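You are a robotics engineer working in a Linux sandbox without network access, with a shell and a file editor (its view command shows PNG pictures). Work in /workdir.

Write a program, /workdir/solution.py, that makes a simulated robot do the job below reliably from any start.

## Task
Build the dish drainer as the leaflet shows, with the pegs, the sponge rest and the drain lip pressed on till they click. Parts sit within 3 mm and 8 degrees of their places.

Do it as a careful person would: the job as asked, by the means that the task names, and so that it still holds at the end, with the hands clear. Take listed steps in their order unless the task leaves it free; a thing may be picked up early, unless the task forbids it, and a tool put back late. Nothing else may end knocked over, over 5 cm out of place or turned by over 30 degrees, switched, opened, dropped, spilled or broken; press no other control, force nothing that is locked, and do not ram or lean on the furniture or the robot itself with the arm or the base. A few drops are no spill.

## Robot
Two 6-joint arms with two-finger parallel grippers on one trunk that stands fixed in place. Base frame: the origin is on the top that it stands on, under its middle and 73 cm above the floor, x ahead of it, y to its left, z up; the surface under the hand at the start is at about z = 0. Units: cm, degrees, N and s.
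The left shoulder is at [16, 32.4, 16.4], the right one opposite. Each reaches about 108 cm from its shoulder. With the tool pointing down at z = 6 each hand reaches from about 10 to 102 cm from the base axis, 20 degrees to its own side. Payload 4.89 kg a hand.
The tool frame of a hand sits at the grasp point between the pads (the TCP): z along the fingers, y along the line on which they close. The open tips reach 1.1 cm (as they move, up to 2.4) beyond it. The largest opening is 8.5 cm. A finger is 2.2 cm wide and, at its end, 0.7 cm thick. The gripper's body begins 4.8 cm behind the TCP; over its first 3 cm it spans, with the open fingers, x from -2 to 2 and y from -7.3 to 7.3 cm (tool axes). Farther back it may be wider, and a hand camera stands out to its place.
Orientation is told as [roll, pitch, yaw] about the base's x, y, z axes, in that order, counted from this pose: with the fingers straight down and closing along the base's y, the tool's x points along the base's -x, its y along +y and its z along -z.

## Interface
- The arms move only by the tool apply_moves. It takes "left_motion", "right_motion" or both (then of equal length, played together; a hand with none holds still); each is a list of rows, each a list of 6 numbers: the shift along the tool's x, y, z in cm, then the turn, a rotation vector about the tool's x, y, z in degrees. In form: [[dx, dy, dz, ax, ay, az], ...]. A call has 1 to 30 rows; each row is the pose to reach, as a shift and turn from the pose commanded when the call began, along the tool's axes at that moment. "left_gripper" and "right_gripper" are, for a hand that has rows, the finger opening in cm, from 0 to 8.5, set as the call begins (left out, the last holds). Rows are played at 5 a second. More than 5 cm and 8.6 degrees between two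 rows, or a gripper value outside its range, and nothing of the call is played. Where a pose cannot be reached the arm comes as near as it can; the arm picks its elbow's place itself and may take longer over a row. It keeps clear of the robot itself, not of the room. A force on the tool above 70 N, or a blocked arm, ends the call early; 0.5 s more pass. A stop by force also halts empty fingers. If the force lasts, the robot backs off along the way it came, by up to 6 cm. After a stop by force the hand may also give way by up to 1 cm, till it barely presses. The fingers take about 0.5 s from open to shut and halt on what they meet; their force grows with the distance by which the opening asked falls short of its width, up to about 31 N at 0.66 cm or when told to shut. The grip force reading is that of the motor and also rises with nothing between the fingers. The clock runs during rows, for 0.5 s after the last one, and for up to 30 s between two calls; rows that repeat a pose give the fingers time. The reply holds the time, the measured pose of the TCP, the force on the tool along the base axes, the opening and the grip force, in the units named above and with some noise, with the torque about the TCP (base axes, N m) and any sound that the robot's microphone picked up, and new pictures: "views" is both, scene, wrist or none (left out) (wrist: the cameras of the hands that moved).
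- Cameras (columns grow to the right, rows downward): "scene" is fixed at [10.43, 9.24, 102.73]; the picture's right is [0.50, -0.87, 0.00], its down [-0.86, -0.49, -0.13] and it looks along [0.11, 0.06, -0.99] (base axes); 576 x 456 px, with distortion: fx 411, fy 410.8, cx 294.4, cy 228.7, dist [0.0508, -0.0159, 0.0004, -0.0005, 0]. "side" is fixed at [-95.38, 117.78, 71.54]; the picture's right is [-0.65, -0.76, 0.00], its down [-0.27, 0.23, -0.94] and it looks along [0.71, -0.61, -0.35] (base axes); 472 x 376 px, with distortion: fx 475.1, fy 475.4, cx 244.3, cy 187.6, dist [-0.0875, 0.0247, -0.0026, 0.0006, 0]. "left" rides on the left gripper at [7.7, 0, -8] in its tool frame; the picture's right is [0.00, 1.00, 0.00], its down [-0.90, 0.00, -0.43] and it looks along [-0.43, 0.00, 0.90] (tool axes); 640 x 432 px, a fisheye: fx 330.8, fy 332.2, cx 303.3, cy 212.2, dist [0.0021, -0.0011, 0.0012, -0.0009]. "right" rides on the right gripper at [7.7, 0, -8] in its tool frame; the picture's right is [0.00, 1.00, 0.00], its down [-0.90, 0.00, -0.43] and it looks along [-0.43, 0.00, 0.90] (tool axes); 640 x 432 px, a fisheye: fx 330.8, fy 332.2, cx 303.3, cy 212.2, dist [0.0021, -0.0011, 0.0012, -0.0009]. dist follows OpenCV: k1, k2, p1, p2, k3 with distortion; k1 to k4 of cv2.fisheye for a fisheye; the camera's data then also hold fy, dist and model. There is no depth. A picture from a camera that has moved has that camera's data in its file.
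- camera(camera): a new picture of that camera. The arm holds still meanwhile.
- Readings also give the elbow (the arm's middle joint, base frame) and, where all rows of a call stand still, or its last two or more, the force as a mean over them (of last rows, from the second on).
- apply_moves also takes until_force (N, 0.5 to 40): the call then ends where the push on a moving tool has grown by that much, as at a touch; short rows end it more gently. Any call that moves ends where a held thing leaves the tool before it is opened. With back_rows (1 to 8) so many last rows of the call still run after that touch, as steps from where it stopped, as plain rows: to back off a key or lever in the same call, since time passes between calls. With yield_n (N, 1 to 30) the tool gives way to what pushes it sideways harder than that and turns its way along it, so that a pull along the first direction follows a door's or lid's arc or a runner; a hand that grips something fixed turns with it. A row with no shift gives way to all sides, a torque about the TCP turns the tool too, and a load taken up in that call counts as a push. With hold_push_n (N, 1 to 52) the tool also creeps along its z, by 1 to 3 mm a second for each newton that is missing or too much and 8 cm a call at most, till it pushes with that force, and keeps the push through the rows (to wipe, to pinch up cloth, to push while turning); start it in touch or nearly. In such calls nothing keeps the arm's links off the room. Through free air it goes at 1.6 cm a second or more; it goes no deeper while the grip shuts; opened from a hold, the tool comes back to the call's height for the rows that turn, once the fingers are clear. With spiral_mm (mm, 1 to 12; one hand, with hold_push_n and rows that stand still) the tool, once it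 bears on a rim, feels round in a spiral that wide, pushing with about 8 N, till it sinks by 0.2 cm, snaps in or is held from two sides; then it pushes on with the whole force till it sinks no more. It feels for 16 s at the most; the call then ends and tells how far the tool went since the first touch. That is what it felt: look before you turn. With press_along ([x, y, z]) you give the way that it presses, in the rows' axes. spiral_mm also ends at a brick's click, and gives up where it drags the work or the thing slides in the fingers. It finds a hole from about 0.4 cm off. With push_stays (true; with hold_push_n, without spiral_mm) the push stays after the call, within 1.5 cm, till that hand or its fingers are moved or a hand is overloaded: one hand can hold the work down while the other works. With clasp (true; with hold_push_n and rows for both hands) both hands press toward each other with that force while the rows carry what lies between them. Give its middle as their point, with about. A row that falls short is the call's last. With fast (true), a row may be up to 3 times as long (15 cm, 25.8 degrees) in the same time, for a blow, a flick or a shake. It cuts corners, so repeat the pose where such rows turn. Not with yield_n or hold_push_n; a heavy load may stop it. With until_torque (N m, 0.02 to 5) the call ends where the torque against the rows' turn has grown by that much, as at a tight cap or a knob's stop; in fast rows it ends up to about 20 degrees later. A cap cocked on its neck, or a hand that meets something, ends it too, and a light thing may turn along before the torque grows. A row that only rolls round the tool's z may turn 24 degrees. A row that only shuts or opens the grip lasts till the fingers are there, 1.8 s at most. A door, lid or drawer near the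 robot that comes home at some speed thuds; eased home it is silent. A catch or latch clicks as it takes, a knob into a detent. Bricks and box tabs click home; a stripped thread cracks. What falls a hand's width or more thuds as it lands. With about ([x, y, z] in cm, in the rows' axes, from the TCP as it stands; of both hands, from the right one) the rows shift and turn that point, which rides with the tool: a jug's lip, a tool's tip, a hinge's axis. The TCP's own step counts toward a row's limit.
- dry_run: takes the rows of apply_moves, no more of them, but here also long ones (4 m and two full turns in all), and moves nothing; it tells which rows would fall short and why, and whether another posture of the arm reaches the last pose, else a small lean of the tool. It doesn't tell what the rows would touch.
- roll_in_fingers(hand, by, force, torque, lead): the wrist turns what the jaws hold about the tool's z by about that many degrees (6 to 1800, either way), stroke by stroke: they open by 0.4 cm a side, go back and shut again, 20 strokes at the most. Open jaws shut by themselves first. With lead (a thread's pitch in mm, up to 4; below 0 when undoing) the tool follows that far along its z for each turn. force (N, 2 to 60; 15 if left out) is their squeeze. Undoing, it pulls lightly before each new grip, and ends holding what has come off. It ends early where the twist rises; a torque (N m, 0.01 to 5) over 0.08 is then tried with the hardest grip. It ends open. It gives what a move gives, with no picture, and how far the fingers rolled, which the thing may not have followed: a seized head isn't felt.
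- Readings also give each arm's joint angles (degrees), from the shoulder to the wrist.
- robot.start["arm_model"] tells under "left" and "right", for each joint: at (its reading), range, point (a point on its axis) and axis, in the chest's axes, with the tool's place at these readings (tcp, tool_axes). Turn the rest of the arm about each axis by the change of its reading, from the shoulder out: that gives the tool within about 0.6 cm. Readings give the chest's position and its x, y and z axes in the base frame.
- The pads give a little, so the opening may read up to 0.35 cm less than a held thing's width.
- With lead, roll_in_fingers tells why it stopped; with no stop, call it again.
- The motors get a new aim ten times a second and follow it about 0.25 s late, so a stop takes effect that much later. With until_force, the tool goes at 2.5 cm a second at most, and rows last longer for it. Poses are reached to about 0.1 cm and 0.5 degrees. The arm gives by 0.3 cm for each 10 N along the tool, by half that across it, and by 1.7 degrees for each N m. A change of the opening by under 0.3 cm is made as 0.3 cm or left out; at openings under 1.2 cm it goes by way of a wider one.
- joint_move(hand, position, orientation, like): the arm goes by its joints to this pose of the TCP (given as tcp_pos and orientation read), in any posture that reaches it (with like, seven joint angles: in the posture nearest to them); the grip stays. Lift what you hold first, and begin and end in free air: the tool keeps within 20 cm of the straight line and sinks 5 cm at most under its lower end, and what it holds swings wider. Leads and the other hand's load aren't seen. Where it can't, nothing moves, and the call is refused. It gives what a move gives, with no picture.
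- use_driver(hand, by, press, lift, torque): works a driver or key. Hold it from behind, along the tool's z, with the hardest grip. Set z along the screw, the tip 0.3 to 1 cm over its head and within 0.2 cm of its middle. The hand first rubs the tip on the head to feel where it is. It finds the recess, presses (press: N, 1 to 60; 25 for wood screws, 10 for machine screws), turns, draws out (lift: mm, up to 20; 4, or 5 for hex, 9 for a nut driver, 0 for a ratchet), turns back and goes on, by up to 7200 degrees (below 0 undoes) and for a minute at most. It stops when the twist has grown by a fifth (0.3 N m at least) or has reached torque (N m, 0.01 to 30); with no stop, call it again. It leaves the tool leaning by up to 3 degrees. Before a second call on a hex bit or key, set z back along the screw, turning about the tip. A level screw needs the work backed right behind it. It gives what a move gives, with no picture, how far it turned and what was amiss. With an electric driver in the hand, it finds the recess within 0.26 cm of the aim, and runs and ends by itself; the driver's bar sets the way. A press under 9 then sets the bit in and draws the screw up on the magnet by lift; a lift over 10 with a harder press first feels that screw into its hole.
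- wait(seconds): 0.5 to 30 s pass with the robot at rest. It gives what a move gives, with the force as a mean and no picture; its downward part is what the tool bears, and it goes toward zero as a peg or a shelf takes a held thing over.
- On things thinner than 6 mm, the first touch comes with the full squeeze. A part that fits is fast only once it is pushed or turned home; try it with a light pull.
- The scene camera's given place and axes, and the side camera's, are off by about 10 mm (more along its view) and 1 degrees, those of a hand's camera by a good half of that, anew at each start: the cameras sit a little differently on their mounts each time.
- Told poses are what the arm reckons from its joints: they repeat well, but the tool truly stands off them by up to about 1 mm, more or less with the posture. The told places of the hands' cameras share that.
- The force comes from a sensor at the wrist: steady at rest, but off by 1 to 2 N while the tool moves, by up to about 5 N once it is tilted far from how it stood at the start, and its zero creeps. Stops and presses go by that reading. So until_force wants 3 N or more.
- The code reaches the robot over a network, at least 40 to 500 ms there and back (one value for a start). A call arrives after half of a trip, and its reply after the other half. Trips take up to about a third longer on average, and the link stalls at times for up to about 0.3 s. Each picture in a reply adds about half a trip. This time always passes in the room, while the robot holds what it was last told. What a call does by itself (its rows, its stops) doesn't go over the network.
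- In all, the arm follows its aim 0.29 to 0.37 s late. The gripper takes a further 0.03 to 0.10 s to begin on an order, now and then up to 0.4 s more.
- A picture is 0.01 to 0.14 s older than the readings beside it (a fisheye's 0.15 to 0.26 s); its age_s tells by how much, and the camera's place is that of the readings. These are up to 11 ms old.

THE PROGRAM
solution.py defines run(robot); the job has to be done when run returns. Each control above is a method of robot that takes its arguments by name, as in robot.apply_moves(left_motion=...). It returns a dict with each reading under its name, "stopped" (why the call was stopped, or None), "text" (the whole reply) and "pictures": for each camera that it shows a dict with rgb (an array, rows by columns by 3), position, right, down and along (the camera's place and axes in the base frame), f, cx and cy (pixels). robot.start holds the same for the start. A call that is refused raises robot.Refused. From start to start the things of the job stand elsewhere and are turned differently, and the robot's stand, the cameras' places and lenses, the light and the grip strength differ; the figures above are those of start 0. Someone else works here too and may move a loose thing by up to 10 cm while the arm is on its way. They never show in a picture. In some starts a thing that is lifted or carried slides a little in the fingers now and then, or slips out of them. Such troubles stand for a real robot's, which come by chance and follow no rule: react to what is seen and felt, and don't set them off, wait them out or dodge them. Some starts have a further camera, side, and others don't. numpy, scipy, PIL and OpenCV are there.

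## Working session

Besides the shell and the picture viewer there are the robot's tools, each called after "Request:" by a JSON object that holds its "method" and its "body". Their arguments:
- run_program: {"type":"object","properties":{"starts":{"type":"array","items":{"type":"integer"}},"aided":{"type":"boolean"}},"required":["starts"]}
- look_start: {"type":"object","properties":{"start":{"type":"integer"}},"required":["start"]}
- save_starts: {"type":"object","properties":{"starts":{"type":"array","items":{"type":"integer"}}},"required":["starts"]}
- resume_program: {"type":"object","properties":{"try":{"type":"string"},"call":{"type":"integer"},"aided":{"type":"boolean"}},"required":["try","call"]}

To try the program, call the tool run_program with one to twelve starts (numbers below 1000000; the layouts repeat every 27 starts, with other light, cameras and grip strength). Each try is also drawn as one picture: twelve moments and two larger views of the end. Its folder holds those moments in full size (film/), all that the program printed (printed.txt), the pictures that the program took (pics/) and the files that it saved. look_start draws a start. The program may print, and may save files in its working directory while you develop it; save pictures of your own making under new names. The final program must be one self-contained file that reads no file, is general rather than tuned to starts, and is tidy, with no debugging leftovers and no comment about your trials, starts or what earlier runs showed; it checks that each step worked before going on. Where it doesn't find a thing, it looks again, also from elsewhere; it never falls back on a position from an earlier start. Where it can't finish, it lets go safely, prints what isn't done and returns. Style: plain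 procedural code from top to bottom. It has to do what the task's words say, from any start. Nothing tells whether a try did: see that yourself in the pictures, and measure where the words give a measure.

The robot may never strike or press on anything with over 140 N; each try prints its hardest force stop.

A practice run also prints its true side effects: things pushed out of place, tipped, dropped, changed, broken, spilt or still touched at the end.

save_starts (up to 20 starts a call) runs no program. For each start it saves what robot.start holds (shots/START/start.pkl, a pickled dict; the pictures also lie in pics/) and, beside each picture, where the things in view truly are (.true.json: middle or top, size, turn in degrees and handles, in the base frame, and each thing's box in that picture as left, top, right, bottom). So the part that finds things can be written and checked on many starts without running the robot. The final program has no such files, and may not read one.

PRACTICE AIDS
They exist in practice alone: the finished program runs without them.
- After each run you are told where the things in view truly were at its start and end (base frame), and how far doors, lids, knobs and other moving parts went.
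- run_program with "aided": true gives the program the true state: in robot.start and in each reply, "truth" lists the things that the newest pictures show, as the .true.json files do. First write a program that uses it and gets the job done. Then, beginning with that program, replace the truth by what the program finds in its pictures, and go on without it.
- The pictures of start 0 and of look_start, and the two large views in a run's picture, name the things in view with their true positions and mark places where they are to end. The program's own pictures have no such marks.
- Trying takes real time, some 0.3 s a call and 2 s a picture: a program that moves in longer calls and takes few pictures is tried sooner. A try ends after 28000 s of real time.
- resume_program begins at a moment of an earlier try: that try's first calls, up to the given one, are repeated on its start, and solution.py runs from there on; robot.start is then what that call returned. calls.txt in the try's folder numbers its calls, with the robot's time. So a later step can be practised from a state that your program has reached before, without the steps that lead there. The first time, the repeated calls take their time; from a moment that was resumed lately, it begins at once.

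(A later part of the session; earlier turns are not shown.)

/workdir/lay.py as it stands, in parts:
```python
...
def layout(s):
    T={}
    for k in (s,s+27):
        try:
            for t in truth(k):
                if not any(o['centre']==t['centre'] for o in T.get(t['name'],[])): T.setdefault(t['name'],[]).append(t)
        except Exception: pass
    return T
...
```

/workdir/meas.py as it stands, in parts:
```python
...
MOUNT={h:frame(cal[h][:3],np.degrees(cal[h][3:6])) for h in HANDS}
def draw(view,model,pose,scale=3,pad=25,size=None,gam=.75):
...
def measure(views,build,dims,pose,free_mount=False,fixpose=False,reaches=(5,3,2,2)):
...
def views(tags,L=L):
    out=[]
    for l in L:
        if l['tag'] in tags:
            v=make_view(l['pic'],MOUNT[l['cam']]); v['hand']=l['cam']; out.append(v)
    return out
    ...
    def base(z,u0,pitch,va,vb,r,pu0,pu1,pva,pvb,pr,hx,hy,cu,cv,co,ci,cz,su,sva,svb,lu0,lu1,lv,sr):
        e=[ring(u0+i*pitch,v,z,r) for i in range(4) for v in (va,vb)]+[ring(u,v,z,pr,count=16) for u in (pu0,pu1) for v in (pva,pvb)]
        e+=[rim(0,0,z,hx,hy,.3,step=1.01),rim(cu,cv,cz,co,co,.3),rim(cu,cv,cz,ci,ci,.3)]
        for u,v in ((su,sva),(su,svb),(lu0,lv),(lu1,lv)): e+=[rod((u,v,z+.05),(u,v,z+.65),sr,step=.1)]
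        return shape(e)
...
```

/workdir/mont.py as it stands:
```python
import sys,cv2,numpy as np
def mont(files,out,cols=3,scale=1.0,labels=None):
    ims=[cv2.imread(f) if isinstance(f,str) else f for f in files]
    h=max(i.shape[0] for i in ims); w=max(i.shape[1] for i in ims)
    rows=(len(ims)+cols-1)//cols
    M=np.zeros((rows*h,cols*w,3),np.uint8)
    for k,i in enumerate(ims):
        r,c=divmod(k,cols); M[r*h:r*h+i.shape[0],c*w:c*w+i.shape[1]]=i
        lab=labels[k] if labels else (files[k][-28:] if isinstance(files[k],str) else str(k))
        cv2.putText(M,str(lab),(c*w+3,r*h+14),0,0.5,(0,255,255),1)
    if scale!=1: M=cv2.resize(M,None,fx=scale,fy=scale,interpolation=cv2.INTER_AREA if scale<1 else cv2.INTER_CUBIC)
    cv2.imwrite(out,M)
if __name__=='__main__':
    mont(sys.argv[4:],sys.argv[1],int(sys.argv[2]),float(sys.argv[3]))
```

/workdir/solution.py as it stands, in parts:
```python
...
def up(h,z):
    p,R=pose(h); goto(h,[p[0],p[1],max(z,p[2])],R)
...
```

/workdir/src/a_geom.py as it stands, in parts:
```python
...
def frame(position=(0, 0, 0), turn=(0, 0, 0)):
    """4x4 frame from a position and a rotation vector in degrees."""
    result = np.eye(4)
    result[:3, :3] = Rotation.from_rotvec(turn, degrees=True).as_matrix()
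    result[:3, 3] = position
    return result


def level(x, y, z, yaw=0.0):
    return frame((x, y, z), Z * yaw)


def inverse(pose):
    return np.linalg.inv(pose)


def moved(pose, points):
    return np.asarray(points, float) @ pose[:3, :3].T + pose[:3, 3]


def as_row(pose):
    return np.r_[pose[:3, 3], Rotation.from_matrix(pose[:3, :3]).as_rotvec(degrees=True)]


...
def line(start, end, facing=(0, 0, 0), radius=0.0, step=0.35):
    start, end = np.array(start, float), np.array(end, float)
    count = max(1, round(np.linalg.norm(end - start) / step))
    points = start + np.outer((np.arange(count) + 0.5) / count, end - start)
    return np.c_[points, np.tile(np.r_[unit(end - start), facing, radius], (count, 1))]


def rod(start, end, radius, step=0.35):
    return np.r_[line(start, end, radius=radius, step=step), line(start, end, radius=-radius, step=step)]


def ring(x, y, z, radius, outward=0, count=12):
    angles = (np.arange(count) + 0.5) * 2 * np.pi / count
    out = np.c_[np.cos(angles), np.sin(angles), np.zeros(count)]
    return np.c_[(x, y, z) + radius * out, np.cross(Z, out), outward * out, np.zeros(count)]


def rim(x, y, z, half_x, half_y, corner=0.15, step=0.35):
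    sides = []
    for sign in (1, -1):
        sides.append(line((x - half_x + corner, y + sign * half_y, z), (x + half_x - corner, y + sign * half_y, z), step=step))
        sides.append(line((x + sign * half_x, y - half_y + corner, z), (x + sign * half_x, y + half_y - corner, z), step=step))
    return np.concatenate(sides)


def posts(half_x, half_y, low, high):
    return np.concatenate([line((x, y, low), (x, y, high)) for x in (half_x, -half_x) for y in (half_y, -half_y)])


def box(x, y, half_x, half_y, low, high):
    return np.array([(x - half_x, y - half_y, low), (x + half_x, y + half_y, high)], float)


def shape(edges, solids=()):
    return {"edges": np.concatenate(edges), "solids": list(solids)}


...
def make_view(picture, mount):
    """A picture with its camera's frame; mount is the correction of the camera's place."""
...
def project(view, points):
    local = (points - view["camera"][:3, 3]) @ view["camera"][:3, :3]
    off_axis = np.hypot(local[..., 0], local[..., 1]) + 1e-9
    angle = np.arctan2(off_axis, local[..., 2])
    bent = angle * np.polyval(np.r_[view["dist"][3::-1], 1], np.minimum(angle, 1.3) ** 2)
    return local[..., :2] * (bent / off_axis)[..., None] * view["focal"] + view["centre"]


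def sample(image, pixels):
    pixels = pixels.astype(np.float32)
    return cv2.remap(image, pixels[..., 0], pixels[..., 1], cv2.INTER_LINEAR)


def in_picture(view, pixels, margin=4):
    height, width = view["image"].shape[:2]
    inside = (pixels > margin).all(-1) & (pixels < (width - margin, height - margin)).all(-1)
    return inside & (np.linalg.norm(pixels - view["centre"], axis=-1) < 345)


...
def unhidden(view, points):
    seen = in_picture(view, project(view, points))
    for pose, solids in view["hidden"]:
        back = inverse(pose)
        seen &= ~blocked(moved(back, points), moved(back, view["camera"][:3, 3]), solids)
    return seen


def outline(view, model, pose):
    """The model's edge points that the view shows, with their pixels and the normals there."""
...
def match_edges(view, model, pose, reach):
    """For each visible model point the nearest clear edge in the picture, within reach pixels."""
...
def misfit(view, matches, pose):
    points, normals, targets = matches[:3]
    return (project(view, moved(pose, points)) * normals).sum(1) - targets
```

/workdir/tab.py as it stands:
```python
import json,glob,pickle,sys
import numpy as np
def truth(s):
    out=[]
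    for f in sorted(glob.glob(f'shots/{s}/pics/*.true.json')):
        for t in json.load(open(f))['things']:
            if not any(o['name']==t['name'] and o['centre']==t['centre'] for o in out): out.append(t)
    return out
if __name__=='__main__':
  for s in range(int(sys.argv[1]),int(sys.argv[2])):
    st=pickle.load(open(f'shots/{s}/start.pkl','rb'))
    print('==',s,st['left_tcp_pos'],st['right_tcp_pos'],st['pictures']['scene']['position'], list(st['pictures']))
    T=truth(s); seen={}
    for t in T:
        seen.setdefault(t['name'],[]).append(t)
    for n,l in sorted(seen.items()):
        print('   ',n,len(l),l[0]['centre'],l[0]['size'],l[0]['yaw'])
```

View /workdir/v/a.png

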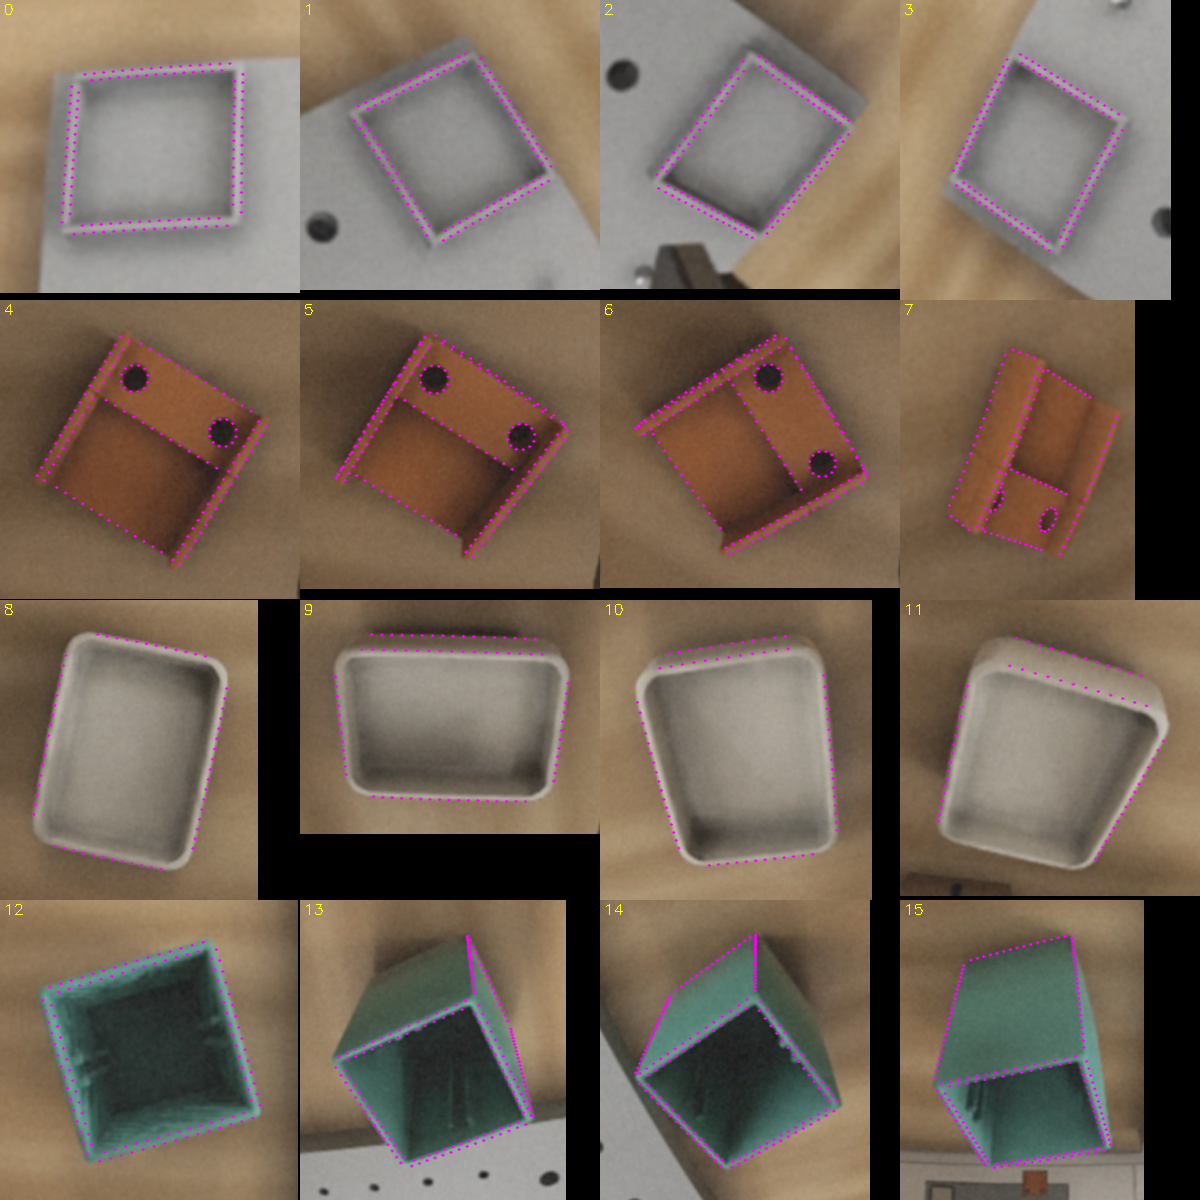

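```bash
cd /workdir && cat > meas3.py <<'E'
from meas import *
M,pb=pickle.load(open('mount8.pkl','rb')); MOUNT.update(M)
def shifted(e,d):
    e=e.copy(); e[:,:3]+=d; return e
def hoop(hw,top,R,r,low=3.3):
    e=[]
    for s in (1,-1):
        e+=[rod((0,s*hw,low),(0,s*hw,top-R),r,step=.51)]
        P=[(0,s*(hw-R+R*np.cos(a)),top-R+R*np.sin(a)) for a in np.linspace(0,np.pi/2,5)]
        e+=[rod(a,b,r,step=5) for a,b in zip(P,P[1:])]
    e+=[rod((0,-hw+R,top),(0,hw-R,top),r,step=.51)]
    return np.concatenate(e)
def pack(px,hx_,pitch,cr,c0,c1,sr,hw,top,R,r,bx,by,bz):
    e=[rim(0,0,bz,bx,by,step=.71),rim(0,0,0,bx,by,step=.71)]; S=[box(0,0,7.4,8.2,0,3.1)]
    for k in range(4):
        y=(k-1.5)*pitch
        e+=[rod((px,y,3.3),(px,y,10.2),sr,step=.5),rod((px,y,c0+.1),(px,y,c1-.1),cr,step=.25),ring(px,y,c0,cr,1),ring(px,y,c1,cr,-1)]
        S+=[box(5.1,(k-1.5)*3.6,.55,.55,10.7,11.7)]
        h=hoop(hw,top,R,r); h=h[:,[1,0,2,4,3,5,7,6,8,9]]
        e+=[shifted(h,(hx_,y,0))]
    return shape(e,S)
V=views(('pack',))
m,p=measure(V,pack,dict(px=6.45,hx_=-2.55,pitch=3.6,cr=.8,c0=10.5,c1=11.7,sr=.58,hw=4.2,top=9,R=1.5,r=.28,bx=7.5,by=8.35,bz=3.2),level(36.7,26.8,0,-127+90),reaches=(7,5,3,2,2))
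ims=[draw(V[i],m,p,size=600,pad=12) for i in (2,5,7)]
def div(t,hw,top,tw,cz,bx,by,bz,sl):
    e=[rim(0,0,0,bx,by),posts(bx,by,.1,2.3),rim((bx+sl)/2,0,bz,(bx-sl)/2,by,step=.41),rim(-(bx+sl)/2,0,bz,(bx-sl)/2,by,step=.41)]
    for s in (1,-1):
        P=[(s*t,-hw,2.5),(s*t,-hw,cz),(s*t,-tw,top),(s*t,tw,top),(s*t,hw,cz),(s*t,hw,2.5)]
        e+=[line(a,b,step=.43) for a,b in zip(P,P[1:])]
    return shape(e,[box(0,0,2.45,3.15,0,2.35),box(0,0,.2,2.4,0,8.3),box(0,0,.2,1.2,0,10.3)])
V=views(('cutlery divider',))
m,p=measure(V,div,dict(t=.2,hw=2.45,top=10.4,tw=1.2,cz=8.4,bx=2.5,by=3.2,bz=2.4,sl=.25),level(38,-27.4,0,-89),reaches=(6,4,3,2,2))
mont([draw(V[i],m,p,size=300,pad=12) for i in (0,2,4,7)],'v/b.png',2)
mont(ims+[cv2.imread('v/b.png')],'v/a.png',2)
E
time python meas3.py
```

```text
med 0.225 pose [36.616 26.744  0.   ] -37.31 {'px': 6.392, 'hx_': -2.588, 'pitch': 3.592, 'cr': 0.767, 'c0': 10.608, 'c1': 11.931, 'sr': 0.587, 'hw': 4.19, 'top': 8.975, 'R': 1.818, 'r': 0.28, 'bx': 7.49, 'by': 8.284, 'bz': 3.108}
med 0.214 pose [ 37.859 -27.387   0.   ] -88.76 {'t': 0.173, 'hw': 2.413, 'top': 10.396, 'tw': 1.188, 'cz': 8.443, 'bx': 2.498, 'by': 3.187, 'bz': 2.385, 'sl': 0.236}
real	0m3.030s
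user	0m5.536s
sys	0m0.108s
```

View /workdir/v/a.png

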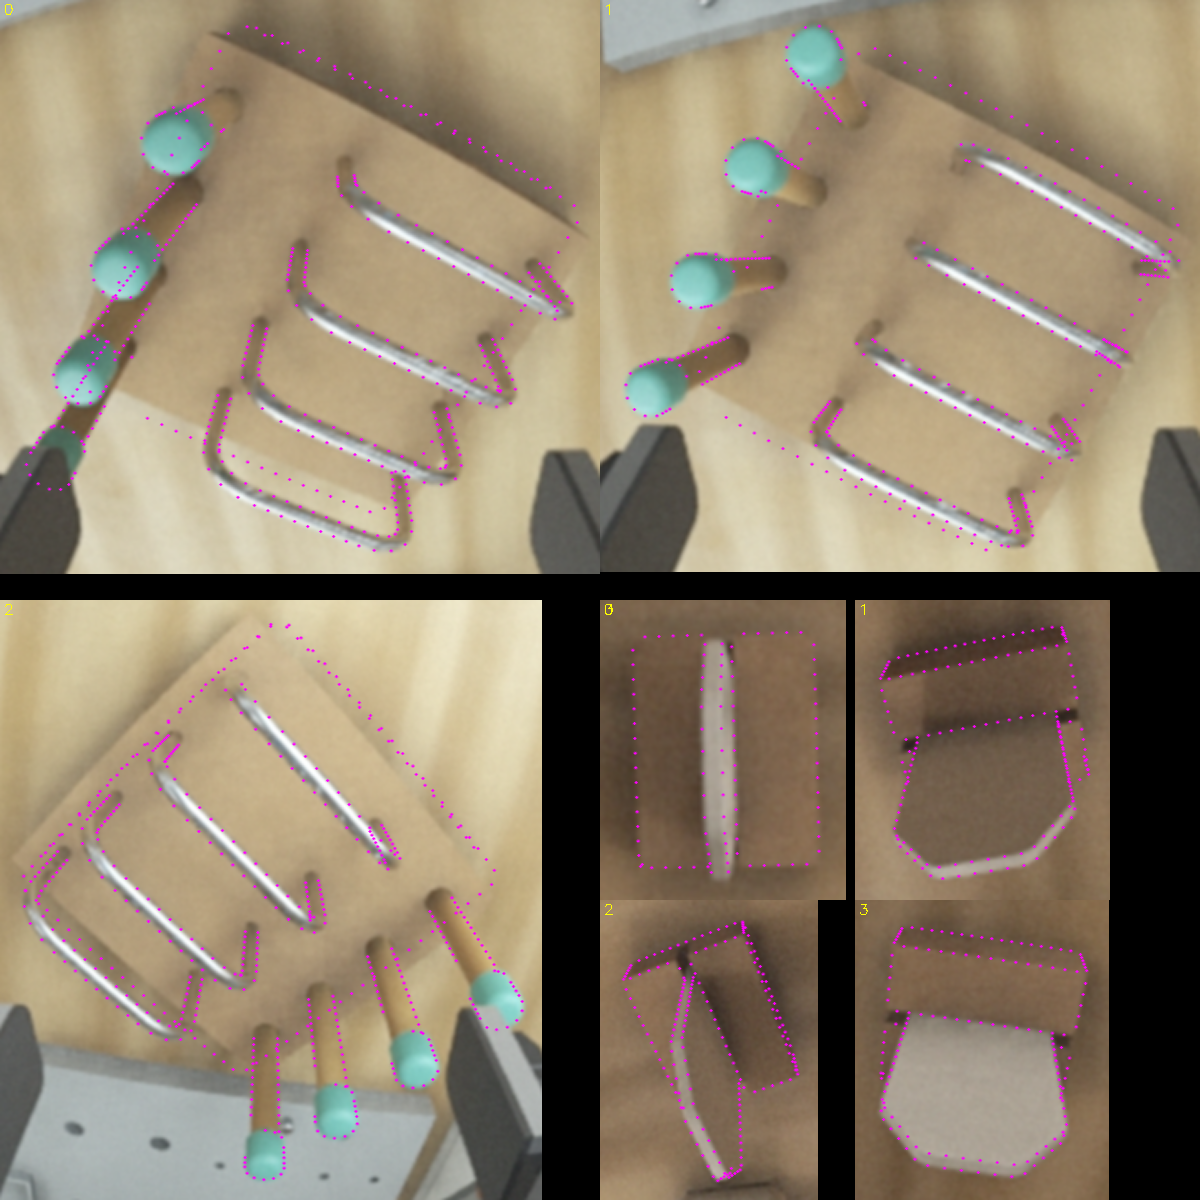

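```bash
cd /workdir
cat > src/b_shapes.py <<'E'


# ---------------------------------------------------------------- the kit
# Each part's frame has its origin under its middle, z up.

HOOP_HOLES = [(u, v) for u in (-13.8, -10.4, -7.0, -3.6) for v in (5.7, -2.7)]
PEG_HOLES = [(u, v) for u in (0.3, 5.8) for v in (4.5, -4.0)]
PACK_ROW = (-5.4, -1.8, 1.8, 5.4)


def base_shape():
    holes = [ring(u, v, 2, 0.31, count=8) for u, v in HOOP_HOLES] + [ring(u, v, 2, 0.61) for u, v in PEG_HOLES]
    return shape(holes + [rim(0, 0, 2, 16, 9, step=1.0), rim(12.2, 4.8, 2.87, 2.88, 2.88, step=1.0)])


def lip_shape():
    edges = [line((-2.3, y, z), (2.3, y, z)) for y, z in ((2.83, 0.85), (0.64, 0.85), (-2.83, 0.3), (2.83, 0), (-2.83, 0))]
    for side in (1, -1):
        edges += [line((side * x, -2.7, z), (side * x, 2.7, z)) for x, z in ((2.7, 1.58), (2.4, 1.58), (2.7, 0))]
        edges.append(ring(side * 1.7, 1.73, 0.85, 0.45, count=16))
    walls = [box(side * 2.55, 0, 0.15, 2.83, 0, 1.58) for side in (1, -1)]
    return shape(edges + [posts(2.7, 2.83, 0.1, 1.5)], walls + [box(0, 1.73, 2.7, 1.1, 0, 0.85), box(0, 0, 2.7, 2.83, 0, 0.3)])


def rest_shape():
    return shape([rim(0, 0, 2.68, 2.78, 3.68, 0.75), rim(0, 0, 2.68, 2.55, 3.45, 0.6), rim(0, 0, 1.0, 2.78, 3.68, 0.75)],
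                 [box(0, 0, 2.78, 3.68, 1.0, 2.68)])


def holder_shape():
    return shape([rim(0, 0, 8.48, 2.77, 2.77), rim(0, 0, 8.48, 2.53, 2.53), rim(0, 0, 0, 2.77, 2.77), posts(2.77, 2.77, 0.2, 8.3)],
                 [box(0, 0, 2.77, 2.77, 0, 8.48)])


def divider_shape():
    corners = [(-2.42, 0), (-2.42, 8.05), (-1.2, 10), (1.2, 10), (2.42, 8.05), (2.42, 0), (-2.42, 0)]
    edges = [line((x, *a), (x, *b)) for x in (0.18, -0.18) for a, b in zip(corners, corners[1:])]
    return shape(edges, [box(0, 0, 0.18, 2.42, 0, 8.05), box(0, 0, 0.18, 1.8, 8, 9), box(0, 0, 0.18, 1.2, 8, 10)])


def hoop_shape():
    bend = [(0, 2.4 + 1.8 * np.cos(a), 6.8 + 1.8 * np.sin(a)) for a in np.linspace(0, np.pi / 2, 5)]
    half = np.array([(0, 4.2, 0)] + bend)
    wire = np.r_[half, half[::-1] * (1, -1, 1)]
    tips = [ring(0, y, 0, 0.28, 1, count=8) for y in (4.2, -4.2)]
    return shape([rod(a, b, 0.28, 0.5) for a, b in zip(wire, wire[1:])] + tips,
                 [box(0, 0, 0.22, 3, 8.38, 8.82)] + [box(0, y, 0.22, 0.22, 0, 7.4) for y in (4.2, -4.2)])


def peg_shape():
    return shape([rod((0, 0, 0.2), (0, 0, 10), 0.59, 0.5), rod((0, 0, 10.3), (0, 0, 11.4), 0.77, 0.2),
                  ring(0, 0, 10.2, 0.77, 1, 16), ring(0, 0, 11.52, 0.77, -1, 16), ring(0, 0, 0, 0.59, 1)],
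                 [box(0, 0, 0.62, 0.62, 10.2, 11.5)])


def joined(members):
    """One shape from (shape, offset) pairs."""
    return shape([model["edges"] + np.r_[offset, np.zeros(7)] for model, offset in members],
                 [solid + offset for model, offset in members for solid in model["solids"]])


def block_shape(half_x, half_y, height):
    return shape([rim(0, 0, z, half_x, half_y, step=0.6) for z in (0, height)], [box(0, 0, half_x, half_y, 0, height)])


def leaflet_shape():
    corners = [(-21, -9.65, 0), (21, -9.65, 0), (21, 5.5, 26.4), (-21, 5.5, 26.4), (-21, -9.65, 0)]
    return shape([line(a, b, step=1.0) for a, b in zip(corners, corners[1:])])


SHAPES = {"base": base_shape(), "lip": lip_shape(), "rest": rest_shape(), "holder": holder_shape(),
          "divider": divider_shape(), "hoop": hoop_shape(), "peg": peg_shape(), "leaflet": leaflet_shape(),
          "pack": block_shape(7.5, 8.35, 3.18), "stand": block_shape(2.5, 3.2, 2.4)}
E
cat > src/c_fit.py <<'E'


# ---------------------------------------------------------------- fitting shapes to pictures

ON_TABLE = np.array([1, 1, 0, 0, 0, 10.0])


def support(views, model, pose):
    """The share of the model's visible edge points that lie on an edge of the picture, and their number."""
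    hits = []
    for view in views:
        matches = match_edges(view, model, pose, 2.5)
        hits.append((np.abs(misfit(view, matches, pose)) < 0.9) * np.minimum(1, 2 * matches[3]))
    hits = np.concatenate(hits)
    return hits.sum() / (len(hits) + 10), len(hits)


def refine(views, model, start, slack=ON_TABLE, reaches=(4, 2.5, 2)):
    """Fit the pose; slack is how far it may be off, in cm and degrees along its own axes."""
    def posed(x):
        return start @ frame(x[:3] * slack[:3], x[3:] * slack[3:])

    def residuals(x):
        pose = posed(x)
        return np.concatenate([misfit(v, m, pose) * m[3] for v, m in zip(views, matches)] + [x])

    x = np.zeros(6)
    for reach in reaches:
        matches = [match_edges(view, model, posed(x), reach) for view in views]
        x = least_squares(residuals, x, loss="cauchy", f_scale=reach / 4, max_nfev=20).x
    return posed(x)


def edge_field(view, blur):
    """Direction and clearness of the edges at each pixel, as the cosine and sine of twice their angle."""
    key = ("field", blur)
    if key not in view:
        image = view["image"]
        light = cv2.GaussianBlur(image.mean(2), (0, 0), 2)[..., None] + 25
        gx, gy = (cv2.Sobel(image, -1, *axis, scale=0.125) / light for axis in ((1, 0), (0, 1)))
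        xx, yy, xy = (gx * gx).sum(2), (gy * gy).sum(2), (gx * gy).sum(2)
        field = np.dstack([xx - yy, 2 * xy]) / (xx + yy + 0.045 ** 2)[..., None]
        view[key] = cv2.GaussianBlur(field, (0, 0), blur)
    return view[key]


def search(view, model, guess, radius, turns, step, keep=4):
    """Slide and turn the model about the guess; the best places, fitted, as (support, pose)."""
    span = np.arange(-radius, radius + step / 2, step)
    shifts = np.stack(np.meshgrid(span, span), -1).reshape(-1, 2).astype(np.float32)
    blur = np.clip(round(0.5 * step * view["focal"][0] / np.linalg.norm(view["camera"][:3, 3] - guess[:3, 3])), 1, 4)
    field, found = edge_field(view, blur), []
    for turn in turns:
        pose = frame(guess[:3, 3], Z * turn) @ frame(-guess[:3, 3]) @ guess
        points, pixels, normals, _ = outline(view, model, pose)
        if len(points) < 20:
            continue
        every = slice(None, None, 1 + len(points) // 220)
        points, pixels, (nx, ny) = moved(pose, points[every]), pixels[every], normals[every].T
        rates = np.array([project(view, points + axis) - project(view, points - axis) for axis in (X, Y)], np.float32) / 2
        values = sample(field, pixels.astype(np.float32) + np.tensordot(shifts, rates, 1))
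        scores = values.reshape(len(shifts), -1) @ np.c_[nx * nx - ny * ny, 2 * nx * ny].ravel() / (len(points) + 30)
        found.append((scores.max(), frame((*shifts[scores.argmax()], 0)) @ pose))
    chosen = []
    for _, pose in sorted(found, key=lambda item: -item[0]):
        if len(chosen) < keep and all(np.abs(as_row(inverse(other) @ pose) / (1, 1, 1, 8, 8, 8)).max() > 1 for other in chosen):
            chosen.append(pose)
    fitted = [refine([view], model, pose, np.abs(pose[2, :3].round()) @ np.c_[1 - np.eye(3), 10 * np.eye(3)], (2 + 1.5 * blur, 3, 2))
              for pose in chosen]
    return sorted(((support([view], model, pose)[0], pose) for pose in fitted), key=lambda item: -item[0])


def calibrate(views, mount, base):
    """Fit a hand camera's mount and the base's pose together to several views of the base."""
    def residuals(x):
        for view in views:
            view["camera"] = view["told"] @ frame(x[:3], x[3:6])
        pose = base @ level(x[6], x[7], 0, x[8])
        return np.concatenate([misfit(v, m, pose) * m[3] for v, m in zip(views, matches)] + [0.3 * x[:6]])

    x = np.r_[as_row(mount), 0, 0, 0]
    poses = [view["base"] for view in views]
    for reach in (3, 3, 2, 2):
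        matches = [match_edges(view, SHAPES["base"], pose, reach) for view, pose in zip(views, poses)]
        x = least_squares(residuals, x, loss="soft_l1" if reach > 2 else "cauchy", f_scale=0.5).x
        residuals(x)
        poses = [base @ level(x[6], x[7], 0, x[8])] * len(views)
    return frame(x[:3], x[3:6]), poses[0]


# ---------------------------------------------------------------- colours

def tints(view):
    """Red and blue against green at each pixel, on a log scale, counted from the table top's."""
    if "tints" not in view:
        logs = np.log(cv2.GaussianBlur(view["image"], (0, 0), 0.8) + 6)
        tint = logs[..., [0, 2]] - logs[..., [1]]
        wood = (tint[..., 0] > 0.03) & (tint[..., 1] < -0.15) & (logs[..., 1] > 3.5)
        view["tints"] = tint - (np.median(tint[wood], axis=0) if wood.sum() > 500 else (0.2, -0.33))
    return view["tints"]


def coloured(view, colour):
    red, blue = np.moveaxis(tints(view), -1, 0)
    lit = view["image"].max(2) > 40
    return lit & {"orange": (red > 0.17) & (blue < 0.1),
                  "teal": (red < -0.33) & (red + blue < 0.02) & (red + 0.6 * blue < -0.2),
                  "pale": (red > -0.36) & (red < 0) & (blue - red > 0.22)}[colour]


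def seeds(view, colour, height, size, least):
    """Places at this height where a patch of this size has mostly that colour, fullest first."""
    step = min(size / 4, 1.0)
    grid = np.stack(np.meshgrid(np.arange(0, 70, step), np.arange(-66, 80, step), [height], indexing="ij"), -1)[:, :, 0]
    pixels = project(view, grid)
    mask = sample(coloured(view, colour).astype(np.float32), pixels) * unhidden(view, grid)
    share = cv2.GaussianBlur(mask, (0, 0), size / step / 3)
    found = []
    while share.max() > least and len(found) < 40:
        point = grid[np.unravel_index(share.argmax(), share.shape)]
        share[np.linalg.norm(grid - point, axis=-1) < size] = 0
        found.append(point)
    return found
E
cat > dev.py <<'E'
import os
os.environ['OMP_NUM_THREADS']='1'; os.environ['OPENBLAS_NUM_THREADS']='1'
import pickle,glob,time,sys
for f in sorted(glob.glob('/workdir/src/*.py')): exec(compile(open(f).read(),f,'exec'))
from mont import mont
from lay import layout
np.set_printoptions(precision=3,suppress=True,linewidth=170)
def draw(view,items,pad=25,size=400,gam=.75,full=False):
    P=[outline(view,m,p)[1] for m,p in items]; px=np.concatenate(P) if P else np.zeros((0,2))
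    if full or not len(px): lo=np.zeros(2,int); hi=np.array([640,432])
    else: lo=np.maximum(px.min(0)-pad,0).astype(int); hi=np.minimum(px.max(0)+pad,(640,432)).astype(int)
    im=view['image'][lo[1]:hi[1],lo[0]:hi[0],::-1]
    scale=size/max(im.shape[:2])
    im=cv2.resize((255*(im/255.)**gam).astype(np.uint8),None,fx=scale,fy=scale,interpolation=cv2.INTER_CUBIC)
    for k,px in enumerate(P):
        for q in (px-lo+.5)*scale-.5: cv2.circle(im,(int(q[0]*16),int(q[1]*16)),11,[(255,0,255),(0,255,0),(255,255,0),(0,0,255)][k%4],-1,cv2.LINE_AA,4)
    return im
NAMES={'base':'drainer base','lip':'drain lip','rest':'sponge rest','holder':'cutlery holder','stand':'slotted block','divider':'cutlery divider','pack':'packing block','leaflet':'drainer leaflet','hoop':'plate hoop','peg':'bottle peg'}
def true_pose(s,n):
    t=layout(s%27)[NAMES[n]][0]; return level(t['centre'][0],t['centre'][1],0,t['yaw'])
E
cat > t1.py <<'E'
from dev import *
ims=[]
for s in (0,3,7,11):
    L=pickle.load(open(f'runs/006_start{s}/log.pkl','rb'))
    for l in L[1:4:2]:
        v=make_view(l['pic'],np.eye(4)); im=l['pic']['rgb'][:,:,::-1].copy()
        for c,col in (('orange',(0,0,255)),('teal',(0,255,0)),('pale',(255,128,0))):
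            m=coloured(v,c); im[m]=(im[m]*.4+np.array(col)*.6).astype(np.uint8)
        ims.append(im)
mont(ims,'v/a.png',3,.65)
E
python t1.py
```

```text
(no output)
```

View /workdir/v/a.png

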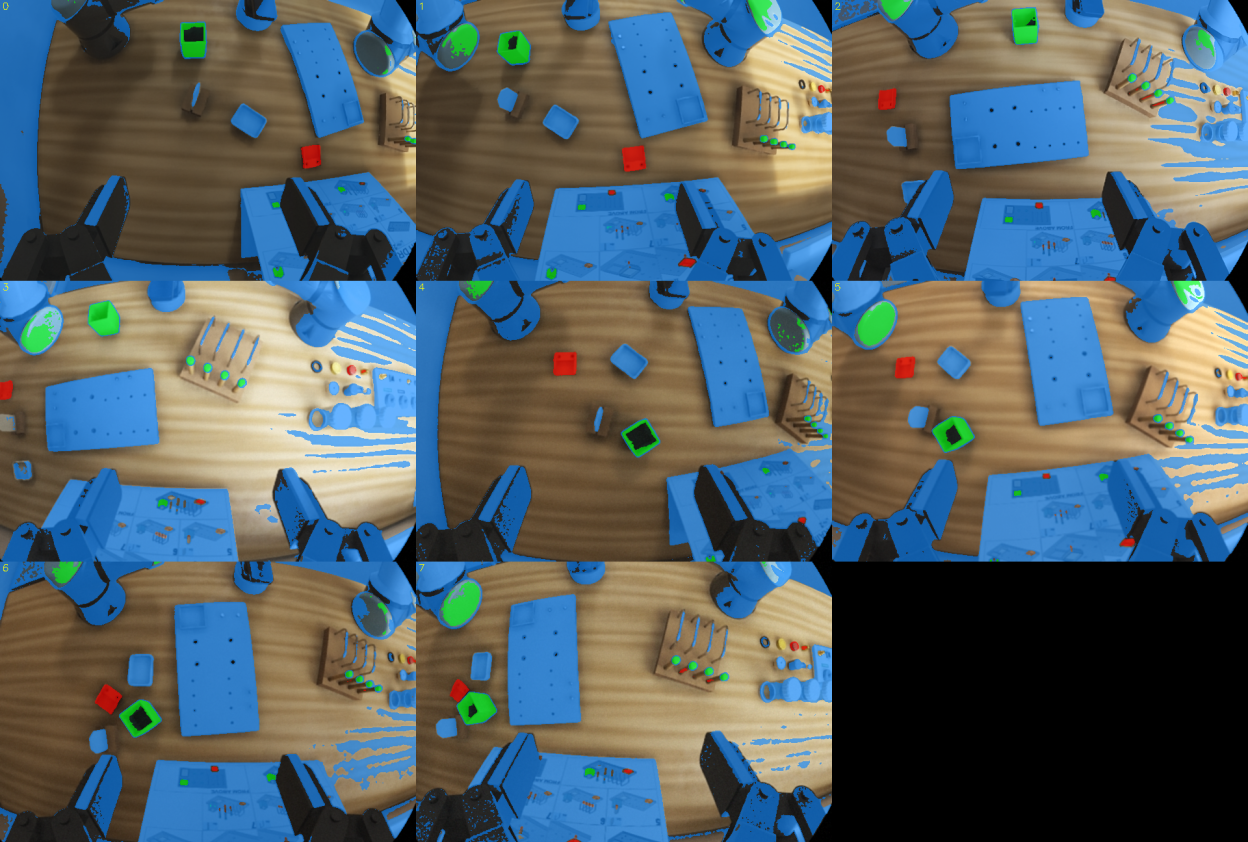

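```bash
cd /workdir && cat >> src/b_shapes.py <<'E'


def fingertip(gap):
    """How far the finger tips reach beyond the TCP at this opening."""
    return np.sqrt(5.75 ** 2 - (gap / 2 - 0.55) ** 2) - 3.3


def gripper_solids(gap):
    tip, half = fingertip(gap), gap / 2
    solids = [box(0, 0, 3.8, 4.3, -17, -6.8)]
    for side in (1, -1):
        solids += [box(0, side * (half + 0.4), 1.15, 0.45, tip - 3.8, tip + 0.05),
                   box(0, side * (half + 0.8), 1.2, 0.8, tip - 3.8, tip - 1.7),
                   box(0, side * (half + 1.6), 2.0, 1.65, -9.4, tip - 3.7)]
    return solids
E
python - <<'E'
import re
s=open('/workdir/src/c_fit.py').read()
s=s.replace("""    share = cv2.GaussianBlur(mask, (0, 0), size / step / 3)
    found = []
    while share.max() > least and len(found) < 40:""","""    share = cv2.GaussianBlur(mask, (0, 0), size / step / 3) - cv2.GaussianBlur(mask, (0, 0), size / step * 0.8)
    found = []
    while share.max() > least and len(found) < 12:""").replace("found.append(point)","found.append((share_max,point))").replace("        point = grid[np","        share_max=share.max()\n        point = grid[np")
open('/workdir/src/c_fit.py','w').write(s)
E
cat > t2.py <<'E'
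from dev import *
def tool_of(last,h): return frame(last[h+'_tcp_pos'])@np.block([[Rotation.from_euler('xyz',last[h+'_orientation'],degrees=True).as_matrix(),np.zeros((3,1))],[np.zeros(3),1]])@DOWN
def mk(l,mount=np.eye(4)):
    v=make_view(l['pic'],mount); v['hidden']=[(v['camera']@inverse(v['told'])@tool_of(l['last'],l['cam'])*0+tool_of(l['last'],l['cam']),gripper_solids(l['last'][l['cam']+'_finger_gap']))]; return v
PACK=joined([(SHAPES['pack'],(0,0,0))]+[(SHAPES['peg'],(x,6.4,.4)) for x in PACK_ROW]+[(SHAPES['hoop'],(x,-2.6,.4)) for x in PACK_ROW])
STAND=joined([(SHAPES['stand'],(0,0,0)),(SHAPES['divider'],(0,0,.4))])
K={'base':('pale',2,16,(0,0),8,360,3,.5,SHAPES['base']),'lip':('orange',.8,5,(0,0),1.5,360,8,.25,SHAPES['lip']),'rest':('pale',2.2,5.5,(0,0),2,180,6,.25,SHAPES['rest']),
'holder':('teal',5.5,6,(0,0),3,90,6,.3,SHAPES['holder']),'stand':('pale',7,4,(0,0),2.5,180,8,.3,STAND),'leaflet':('pale',6,16,(0,0),8,360,3,.5,SHAPES['leaflet'])}
if __name__=='__main__':
  for s in map(int,sys.argv[2:]):
    L=pickle.load(open(f'runs/006_start{s}/log.pkl','rb')); V=[mk(l) for l in L]
    for n in sys.argv[1].split(','):
        col,h,size,_,rad,sym,dy,step,model=K[n]; T=true_pose(s,n); t0=time.time(); good=[];bad=[];ns=0
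        for k,v in enumerate(V):
            for j,(sh,p) in enumerate(seeds(v,col,h,size,.08)):
                r=search(v,model,level(p[0],p[1],0),rad,np.arange(0,sym,dy),step,keep=2); ns+=1
                for sc,P in r:
                    d=as_row(inverse(T)@P); e=(d[5]+sym/2)%sym-sym/2
                    (good if np.hypot(*d[:2])<1.8 and abs(e)<6 else bad).append((round(float(sc),2),k,j,round(float(sh),2))+(() if np.hypot(*d[:2])<1.8 and abs(e)<6 else (round(np.hypot(*d[:2])),round(e))))
        g={}
        for x in sorted(good,reverse=True): g.setdefault(x[1],x)
        print(s,n,ns,'%.0fs'%(time.time()-t0),list(g.values()),'BAD',sorted(bad,reverse=True)[:2],flush=True)
E
(python t2.py base,lip,rest,holder,stand 0 1 2 > /tmp/o1 &  python t2.py base,lip,rest,holder,stand 3 7 11 > /tmp/o2; wait; cat /tmp/o1 /tmp/o2)
```

```text
0 base 43 10s [(0.86, 0, 0, 0.43), (0.84, 1, 0, 0.43), (0.74, 2, 0, 0.41), (0.62, 3, 0, 0.41)] BAD [(0.52, 3, 9, 0.12, 83, -105), (0.48, 1, 1, 0.41, 74, -117)]
0 lip 6 1s [(0.82, 0, 0, 0.55), (0.8, 1, 0, 0.55), (0.79, 2, 0, 0.55), (0.76, 3, 0, 0.55)] BAD [(0.77, 0, 0, 0.55, 2, 179), (0.61, 1, 0, 0.55, 1, 179)]
0 rest 48 3s [(0.67, 2, 0, 0.54), (0.64, 0, 0, 0.55), (0.6, 3, 0, 0.54), (0.44, 1, 0, 0.54)] BAD [(0.77, 1, 9, 0.33, 33, -44), (0.76, 1, 9, 0.33, 33, -43)]
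0 holder 23 1s [(0.88, 2, 1, 0.46), (0.74, 3, 3, 0.31), (0.7, 1, 2, 0.2), (0.57, 0, 1, 0.17)] BAD [(0.5, 1, 3, 0.14, 72, -13), (0.48, 1, 3, 0.14, 75, -32)]
3 base 43 12s [(0.94, 0, 0, 0.43), (0.92, 1, 1, 0.43), (0.64, 2, 0, 0.51), (0.57, 3, 0, 0.47)] BAD [(0.47, 2, 4, 0.28, 27, -7), (0.47, 1, 5, 0.32, 48, -6)]
3 lip 7 1s [(0.81, 1, 0, 0.56), (0.67, 0, 0, 0.55)] BAD [(0.57, 3, 0, 0.55, 2, -96), (0.57, 3, 0, 0.55, 2, -97)]
3 rest 48 3s [(0.64, 0, 0, 0.55), (0.61, 1, 2, 0.38), (0.56, 3, 3, 0.38)] BAD [(0.64, 3, 3, 0.38, 2, 1), (0.64, 1, 1, 0.45, 70, -8)]
3 holder 21 1s [(0.83, 2, 1, 0.47), (0.77, 1, 0, 0.47), (0.66, 3, 0, 0.52)] BAD [(0.55, 0, 3, 0.13, 35, 10), (0.55, 0, 3, 0.13, 34, 9)]
3 stand 48 3s [(0.71, 1, 0, 0.53)] BAD [(0.61, 2, 2, 0.36, 37, -5), (0.61, 2, 2, 0.36, 37, -26)]
7 base 41 10s [(0.78, 0, 1, 0.43), (0.68, 3, 1, 0.43), (0.58, 1, 1, 0.44), (0.53, 2, 0, 0.43)] BAD [(0.44, 0, 1, 0.43, 1, -179), (0.42, 0, 2, 0.29, 3, 1)]
7 lip 5 0s [(0.79, 3, 0, 0.55), (0.74, 1, 0, 0.55), (0.63, 0, 0, 0.55), (0.51, 2, 0, 0.55)] BAD [(0.43, 2, 1, 0.13, 65, 74), (0.43, 2, 1, 0.13, 63, -109)]
7 rest 48 3s [(0.74, 2, 0, 0.54), (0.68, 3, 0, 0.55), (0.67, 0, 0, 0.55), (0.53, 1, 0, 0.55)] BAD [(0.66, 2, 1, 0.5, 19, 34), (0.64, 2, 1, 0.5, 19, 35)]
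7 holder 24 2s [(0.83, 2, 0, 0.49), (0.69, 0, 0, 0.47), (0.64, 3, 1, 0.35), (0.55, 1, 1, 0.17)] BAD [(0.59, 1, 3, 0.12, 61, -35), (0.58, 1, 3, 0.12, 61, -35)]Traceback (most recent call last):
  File "/workdir/t2.py", line 13, in <module>
    col,h,size,_,rad,sym,dy,step,model=K[n]; T=true_pose(s,n); t0=time.time(); good=[];bad=[];ns=0
                                               ~~~~~~~~~^^^^^
  File "/workdir/dev.py", line 20, in true_pose
    t=layout(s%27)[NAMES[n]][0]; return level(t['centre'][0],t['centre'][1],0,t['yaw'])
      ~~~~~~~~~~~~^^^^^^^^^^
KeyError: 'slotted block'
Traceback (most recent call last):
  File "/workdir/t2.py", line 13, in <module>
    col,h,size,_,rad,sym,dy,step,model=K[n]; T=true_pose(s,n); t0=time.time(); good=[];bad=[];ns=0
                                               ~~~~~~~~~^^^^^
  File "/workdir/dev.py", line 20, in true_pose
    t=layout(s%27)[NAMES[n]][0]; return level(t['centre'][0],t['centre'][1],0,t['yaw'])
      ~~~~~~~~~~~~^^^^^^^^^^
KeyError: 'slotted block'
```

```bash
cd /workdir && python - <<'E'
s=open('/workdir/src/c_fit.py').read()
i=s.index('def seeds(')
s=s[:i]+'''def agreement(view, colour, patches):
    """How much more of that colour lies inside the outlines of these point sets than just around them."""
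    inside = np.zeros(view["image"].shape[:2], np.uint8)
    for points in patches:
        pixels = project(view, points)
        if in_picture(view, pixels).mean() > 0.2:
            cv2.fillConvexPoly(inside, cv2.convexHull(pixels.round().astype(np.int32)), 1)
    width = 2 * int(2 + np.sqrt(inside.sum() / len(patches)) / 8) + 1
    around = (cv2.dilate(inside, np.ones((width, width))) > inside)
    mask, lit = coloured(view, colour), view["image"].max(2) > 40
    return mask[inside > 0].sum() / (lit[inside > 0].sum() + 20) - mask[around].sum() / (lit[around].sum() + 1)


def seeds(view, colour, height, size):
    """Places at this height where a patch of about this size has that colour, clearest first."""
    step = min(size / 4, 1.0)
    grid = np.stack(np.meshgrid(np.arange(-5, 70, step), np.arange(-66, 80, step), [height], indexing="ij"), -1)[:, :, 0]
    mask = sample(coloured(view, colour).astype(np.float32), project(view, grid)) * unhidden(view, grid)
    share = cv2.GaussianBlur(mask, (0, 0), size / step / 3) - cv2.GaussianBlur(mask, (0, 0), size / step * 0.8)
    found = []
    while share.max() > 0.1 and len(found) < 30:
        found.append(grid[np.unravel_index(share.argmax(), share.shape)])
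        share[np.linalg.norm(grid - found[-1], axis=-1) < size] = 0
    return found
'''
open('/workdir/src/c_fit.py','w').write(s)
s=open('/workdir/dev.py').read()
s=s.replace("    t=layout(s%27)[NAMES[n]][0]; return level(t['centre'][0],t['centre'][1],0,t['yaw'])","""    t=layout(s%27)[NAMES[n if n!='stand' else 'divider']][0]; return level(t['centre'][0],t['centre'][1],0,t['yaw'])""")
open('/workdir/dev.py','w').write(s)
E
cat > t2.py <<'E'
from dev import *
def tool_of(last,h): return frame(last[h+'_tcp_pos'])@np.block([[Rotation.from_euler('xyz',last[h+'_orientation'],degrees=True).as_matrix(),np.zeros((3,1))],[np.zeros(3),1]])@DOWN
def mk(l,mount=np.eye(4)):
    v=make_view(l['pic'],mount); v['hidden']=[(tool_of(l['last'],l['cam']),gripper_solids(l['last'][l['cam']+'_finger_gap']))]; return v
PACK=joined([(SHAPES['pack'],(0,-6.4,0))]+[(SHAPES['peg'],(x,0,.4)) for x in PACK_ROW]+[(SHAPES['hoop'],(x,-9,.4)) for x in PACK_ROW])
STAND=joined([(SHAPES['stand'],(0,0,0)),(SHAPES['divider'],(0,0,.4))])
pts=lambda m,z=-1: m['edges'][m['edges'][:,2]>z,:3]
K={'base':('pale',2,16,[pts(SHAPES['base'])],8,360,3,.5,SHAPES['base']),'lip':('orange',.8,5,[pts(SHAPES['lip'])],1.5,360,8,.25,SHAPES['lip']),'rest':('pale',2.2,5.5,[pts(SHAPES['rest'])],2,180,6,.25,SHAPES['rest']),
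'holder':('teal',5.5,6,[pts(SHAPES['holder'])],3,90,6,.3,SHAPES['holder']),'stand':('pale',7,4,[pts(SHAPES['divider'],2)+(0,0,.4)],2.5,180,8,.3,STAND),'leaflet':('pale',6,16,[pts(SHAPES['leaflet'])],10,360,3,.5,SHAPES['leaflet']),
'pack':('teal',11.4,1.8,[pts(SHAPES['peg'],10.1)+(x,0,.4) for x in PACK_ROW],6,360,5,.4,PACK)}
if __name__=='__main__':
  for s in map(int,sys.argv[2:]):
    L=pickle.load(open(f'runs/006_start{s}/log.pkl','rb')); V=[mk(l) for l in L]
    for n in sys.argv[1].split(','):
        col,h,size,patch,rad,sym,dy,step,model=K[n]; T=true_pose(s,n); t0=time.time(); good=[];bad=[];ns=0
        if n=='pack':
            pg=np.mean([t['centre'] for t in layout(s)['bottle peg']],0); T=T@level(0,6.4,0)
        for k,v in enumerate(V):
            for j,p in enumerate(seeds(v,col,h,size)[:(3 if size>10 else 8)]):
                r=search(v,model,level(p[0],p[1],0),rad,np.arange(0,sym,dy),step,keep=2); ns+=1
                for sc,P in r:
                    ag=agreement(v,col,[moved(P,q) for q in patch])
                    d=as_row(inverse(T)@P); e=(d[5]+sym/2)%sym-sym/2; ok=np.hypot(*d[:2])<2.5 and abs(e)<8
                    (good if ok else bad).append((int(sc*ag*100),int(sc*100),k,j)+(() if ok else (round(np.hypot(*d[:2])),round(e))))
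        g={}
        for x in sorted(good,reverse=True): g.setdefault(x[2],x)
        print(s,n,'%.0fs'%(time.time()-t0),*[str(x).replace(' ','') for x in list(g.values())[:3]],'BAD',*[str(x).replace(' ','') for x in sorted(bad,reverse=True)[:1]],flush=True)
E
(python t2.py lip,rest,stand,pack 0 1 2 3 4 5 > /tmp/o1 &  python t2.py lip,rest,stand,pack 6 7 9 10 11 12 > /tmp/o2; wait; cat /tmp/o1 /tmp/o2 | sort -k2,2 -s)
```

```text
0 lip 1s (69,78,2,0) (66,80,1,0) (65,76,3,0) BAD (56,76,0,0,2,179)
1 lip 1s (60,78,3,0) (59,78,2,0) (53,66,1,0) BAD (46,57,1,0,1,-180)
2 lip 0s (71,80,0,0) (26,50,1,0) BAD
3 lip 1s (72,80,1,0) (55,67,0,0) BAD (45,57,3,0,2,-96)
4 lip 1s (59,74,0,0) (46,63,1,0) (43,53,3,0) BAD (37,49,3,0,2,178)
5 lip 1s (71,77,0,0) (70,81,1,0) (62,79,3,0) BAD (4,50,1,1,107,-149)
6 lip 1s (66,76,3,0) (65,77,0,0) (65,73,1,0) BAD (56,64,3,0,1,-179)
7 lip 1s (72,79,3,0) (66,74,1,0) (55,63,0,0) BAD (37,43,2,0,1,90)
0 pack 15s (46,83,1,4) (46,67,2,7) (38,64,3,6) BAD (18,26,2,5,1,179)
1 pack 14s (45,75,3,0) (45,67,2,3) (28,74,1,3) BAD (1,24,3,6,43,-80)
2 pack 13s (56,76,1,1) (54,80,2,4) (47,71,0,2) BAD (5,50,0,3,2,-9)
3 pack 13s (54,81,1,3) (50,85,0,3) (44,66,3,5) BAD (20,30,3,5,1,180)
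4 pack 13s (44,61,2,2) (41,71,1,5) (39,58,3,1) BAD (11,26,1,2,48,-83)
5 pack 13s (51,79,3,5) (46,67,2,0) (43,76,1,1) BAD (2,24,2,7,42,-89)
6 pack 15s (51,69,2,0) (47,67,3,2) (41,70,1,4) BAD (24,32,2,2,1,179)
0 rest 4s (63,67,2,0) (55,59,3,0) (48,63,0,0) BAD (44,60,2,1,20,21)
1 rest 4s (58,62,3,0) (48,67,2,4) (35,43,1,1) BAD (31,51,1,6,39,-2)
2 rest 4s (70,88,1,0) (47,51,0,0) BAD (46,70,0,2,86,55)
3 rest 3s (58,64,0,0) (39,63,3,2) (30,61,1,2) BAD (24,55,1,2,1,-89)
4 rest 3s (48,60,0,0) (45,50,1,0) (41,49,3,0) BAD (28,46,1,1,82,-77)
5 rest 3s (54,64,1,0) (50,76,3,0) (44,85,2,0) BAD (30,55,0,2,37,40)
6 rest 4s (64,74,3,0) (59,65,1,0) (44,51,0,0) BAD (27,42,2,2,8,87)
7 rest 4s (62,74,2,0) (61,67,3,0) (51,66,0,0) BAD (42,66,2,1,19,34)
0 stand 4s (65,76,2,2) (58,68,3,0) BAD (24,55,3,4,85,29)
1 stand 4s (53,69,3,0) (52,67,2,0) BAD (21,50,3,1,10,-32)
2 stand 3s (62,81,1,1) (59,73,0,6) BAD (26,54,3,4,63,-74)
3 stand 3s (61,71,1,0) BAD (25,40,3,0,15,-5)
4 stand 3s (48,61,1,0) (21,51,3,1) BAD (19,44,2,4,50,-56)
5 stand 3s (54,62,1,6) (49,74,3,0) BAD (23,46,0,3,8,35)
6 stand 4s (61,73,3,0) (50,74,2,0) BAD (20,34,1,1,26,-27)
7 stand 4s (62,69,3,0) (45,57,2,0) BAD (26,48,3,1,15,-24)Traceback (most recent call last):
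  File "/workdir/t2.py", line 15, in <module>
    col,h,size,patch,rad,sym,dy,step,model=K[n]; T=true_pose(s,n); t0=time.time(); good=[];bad=[];ns=0
                                                   ~~~~~~~~~^^^^^
  File "/workdir/dev.py", line 20, in true_pose
    t=layout(s%27)[NAMES[n if n!='stand' else 'divider']][0]; return level(t['centre'][0],t['centre'][1],0,t['yaw'])
      ~~~~~~~~~~~~^^^^^^^^^^^^^^^^^^^^^^^^^^^^^^^^^^^^^^^
KeyError: 'packing block'
```

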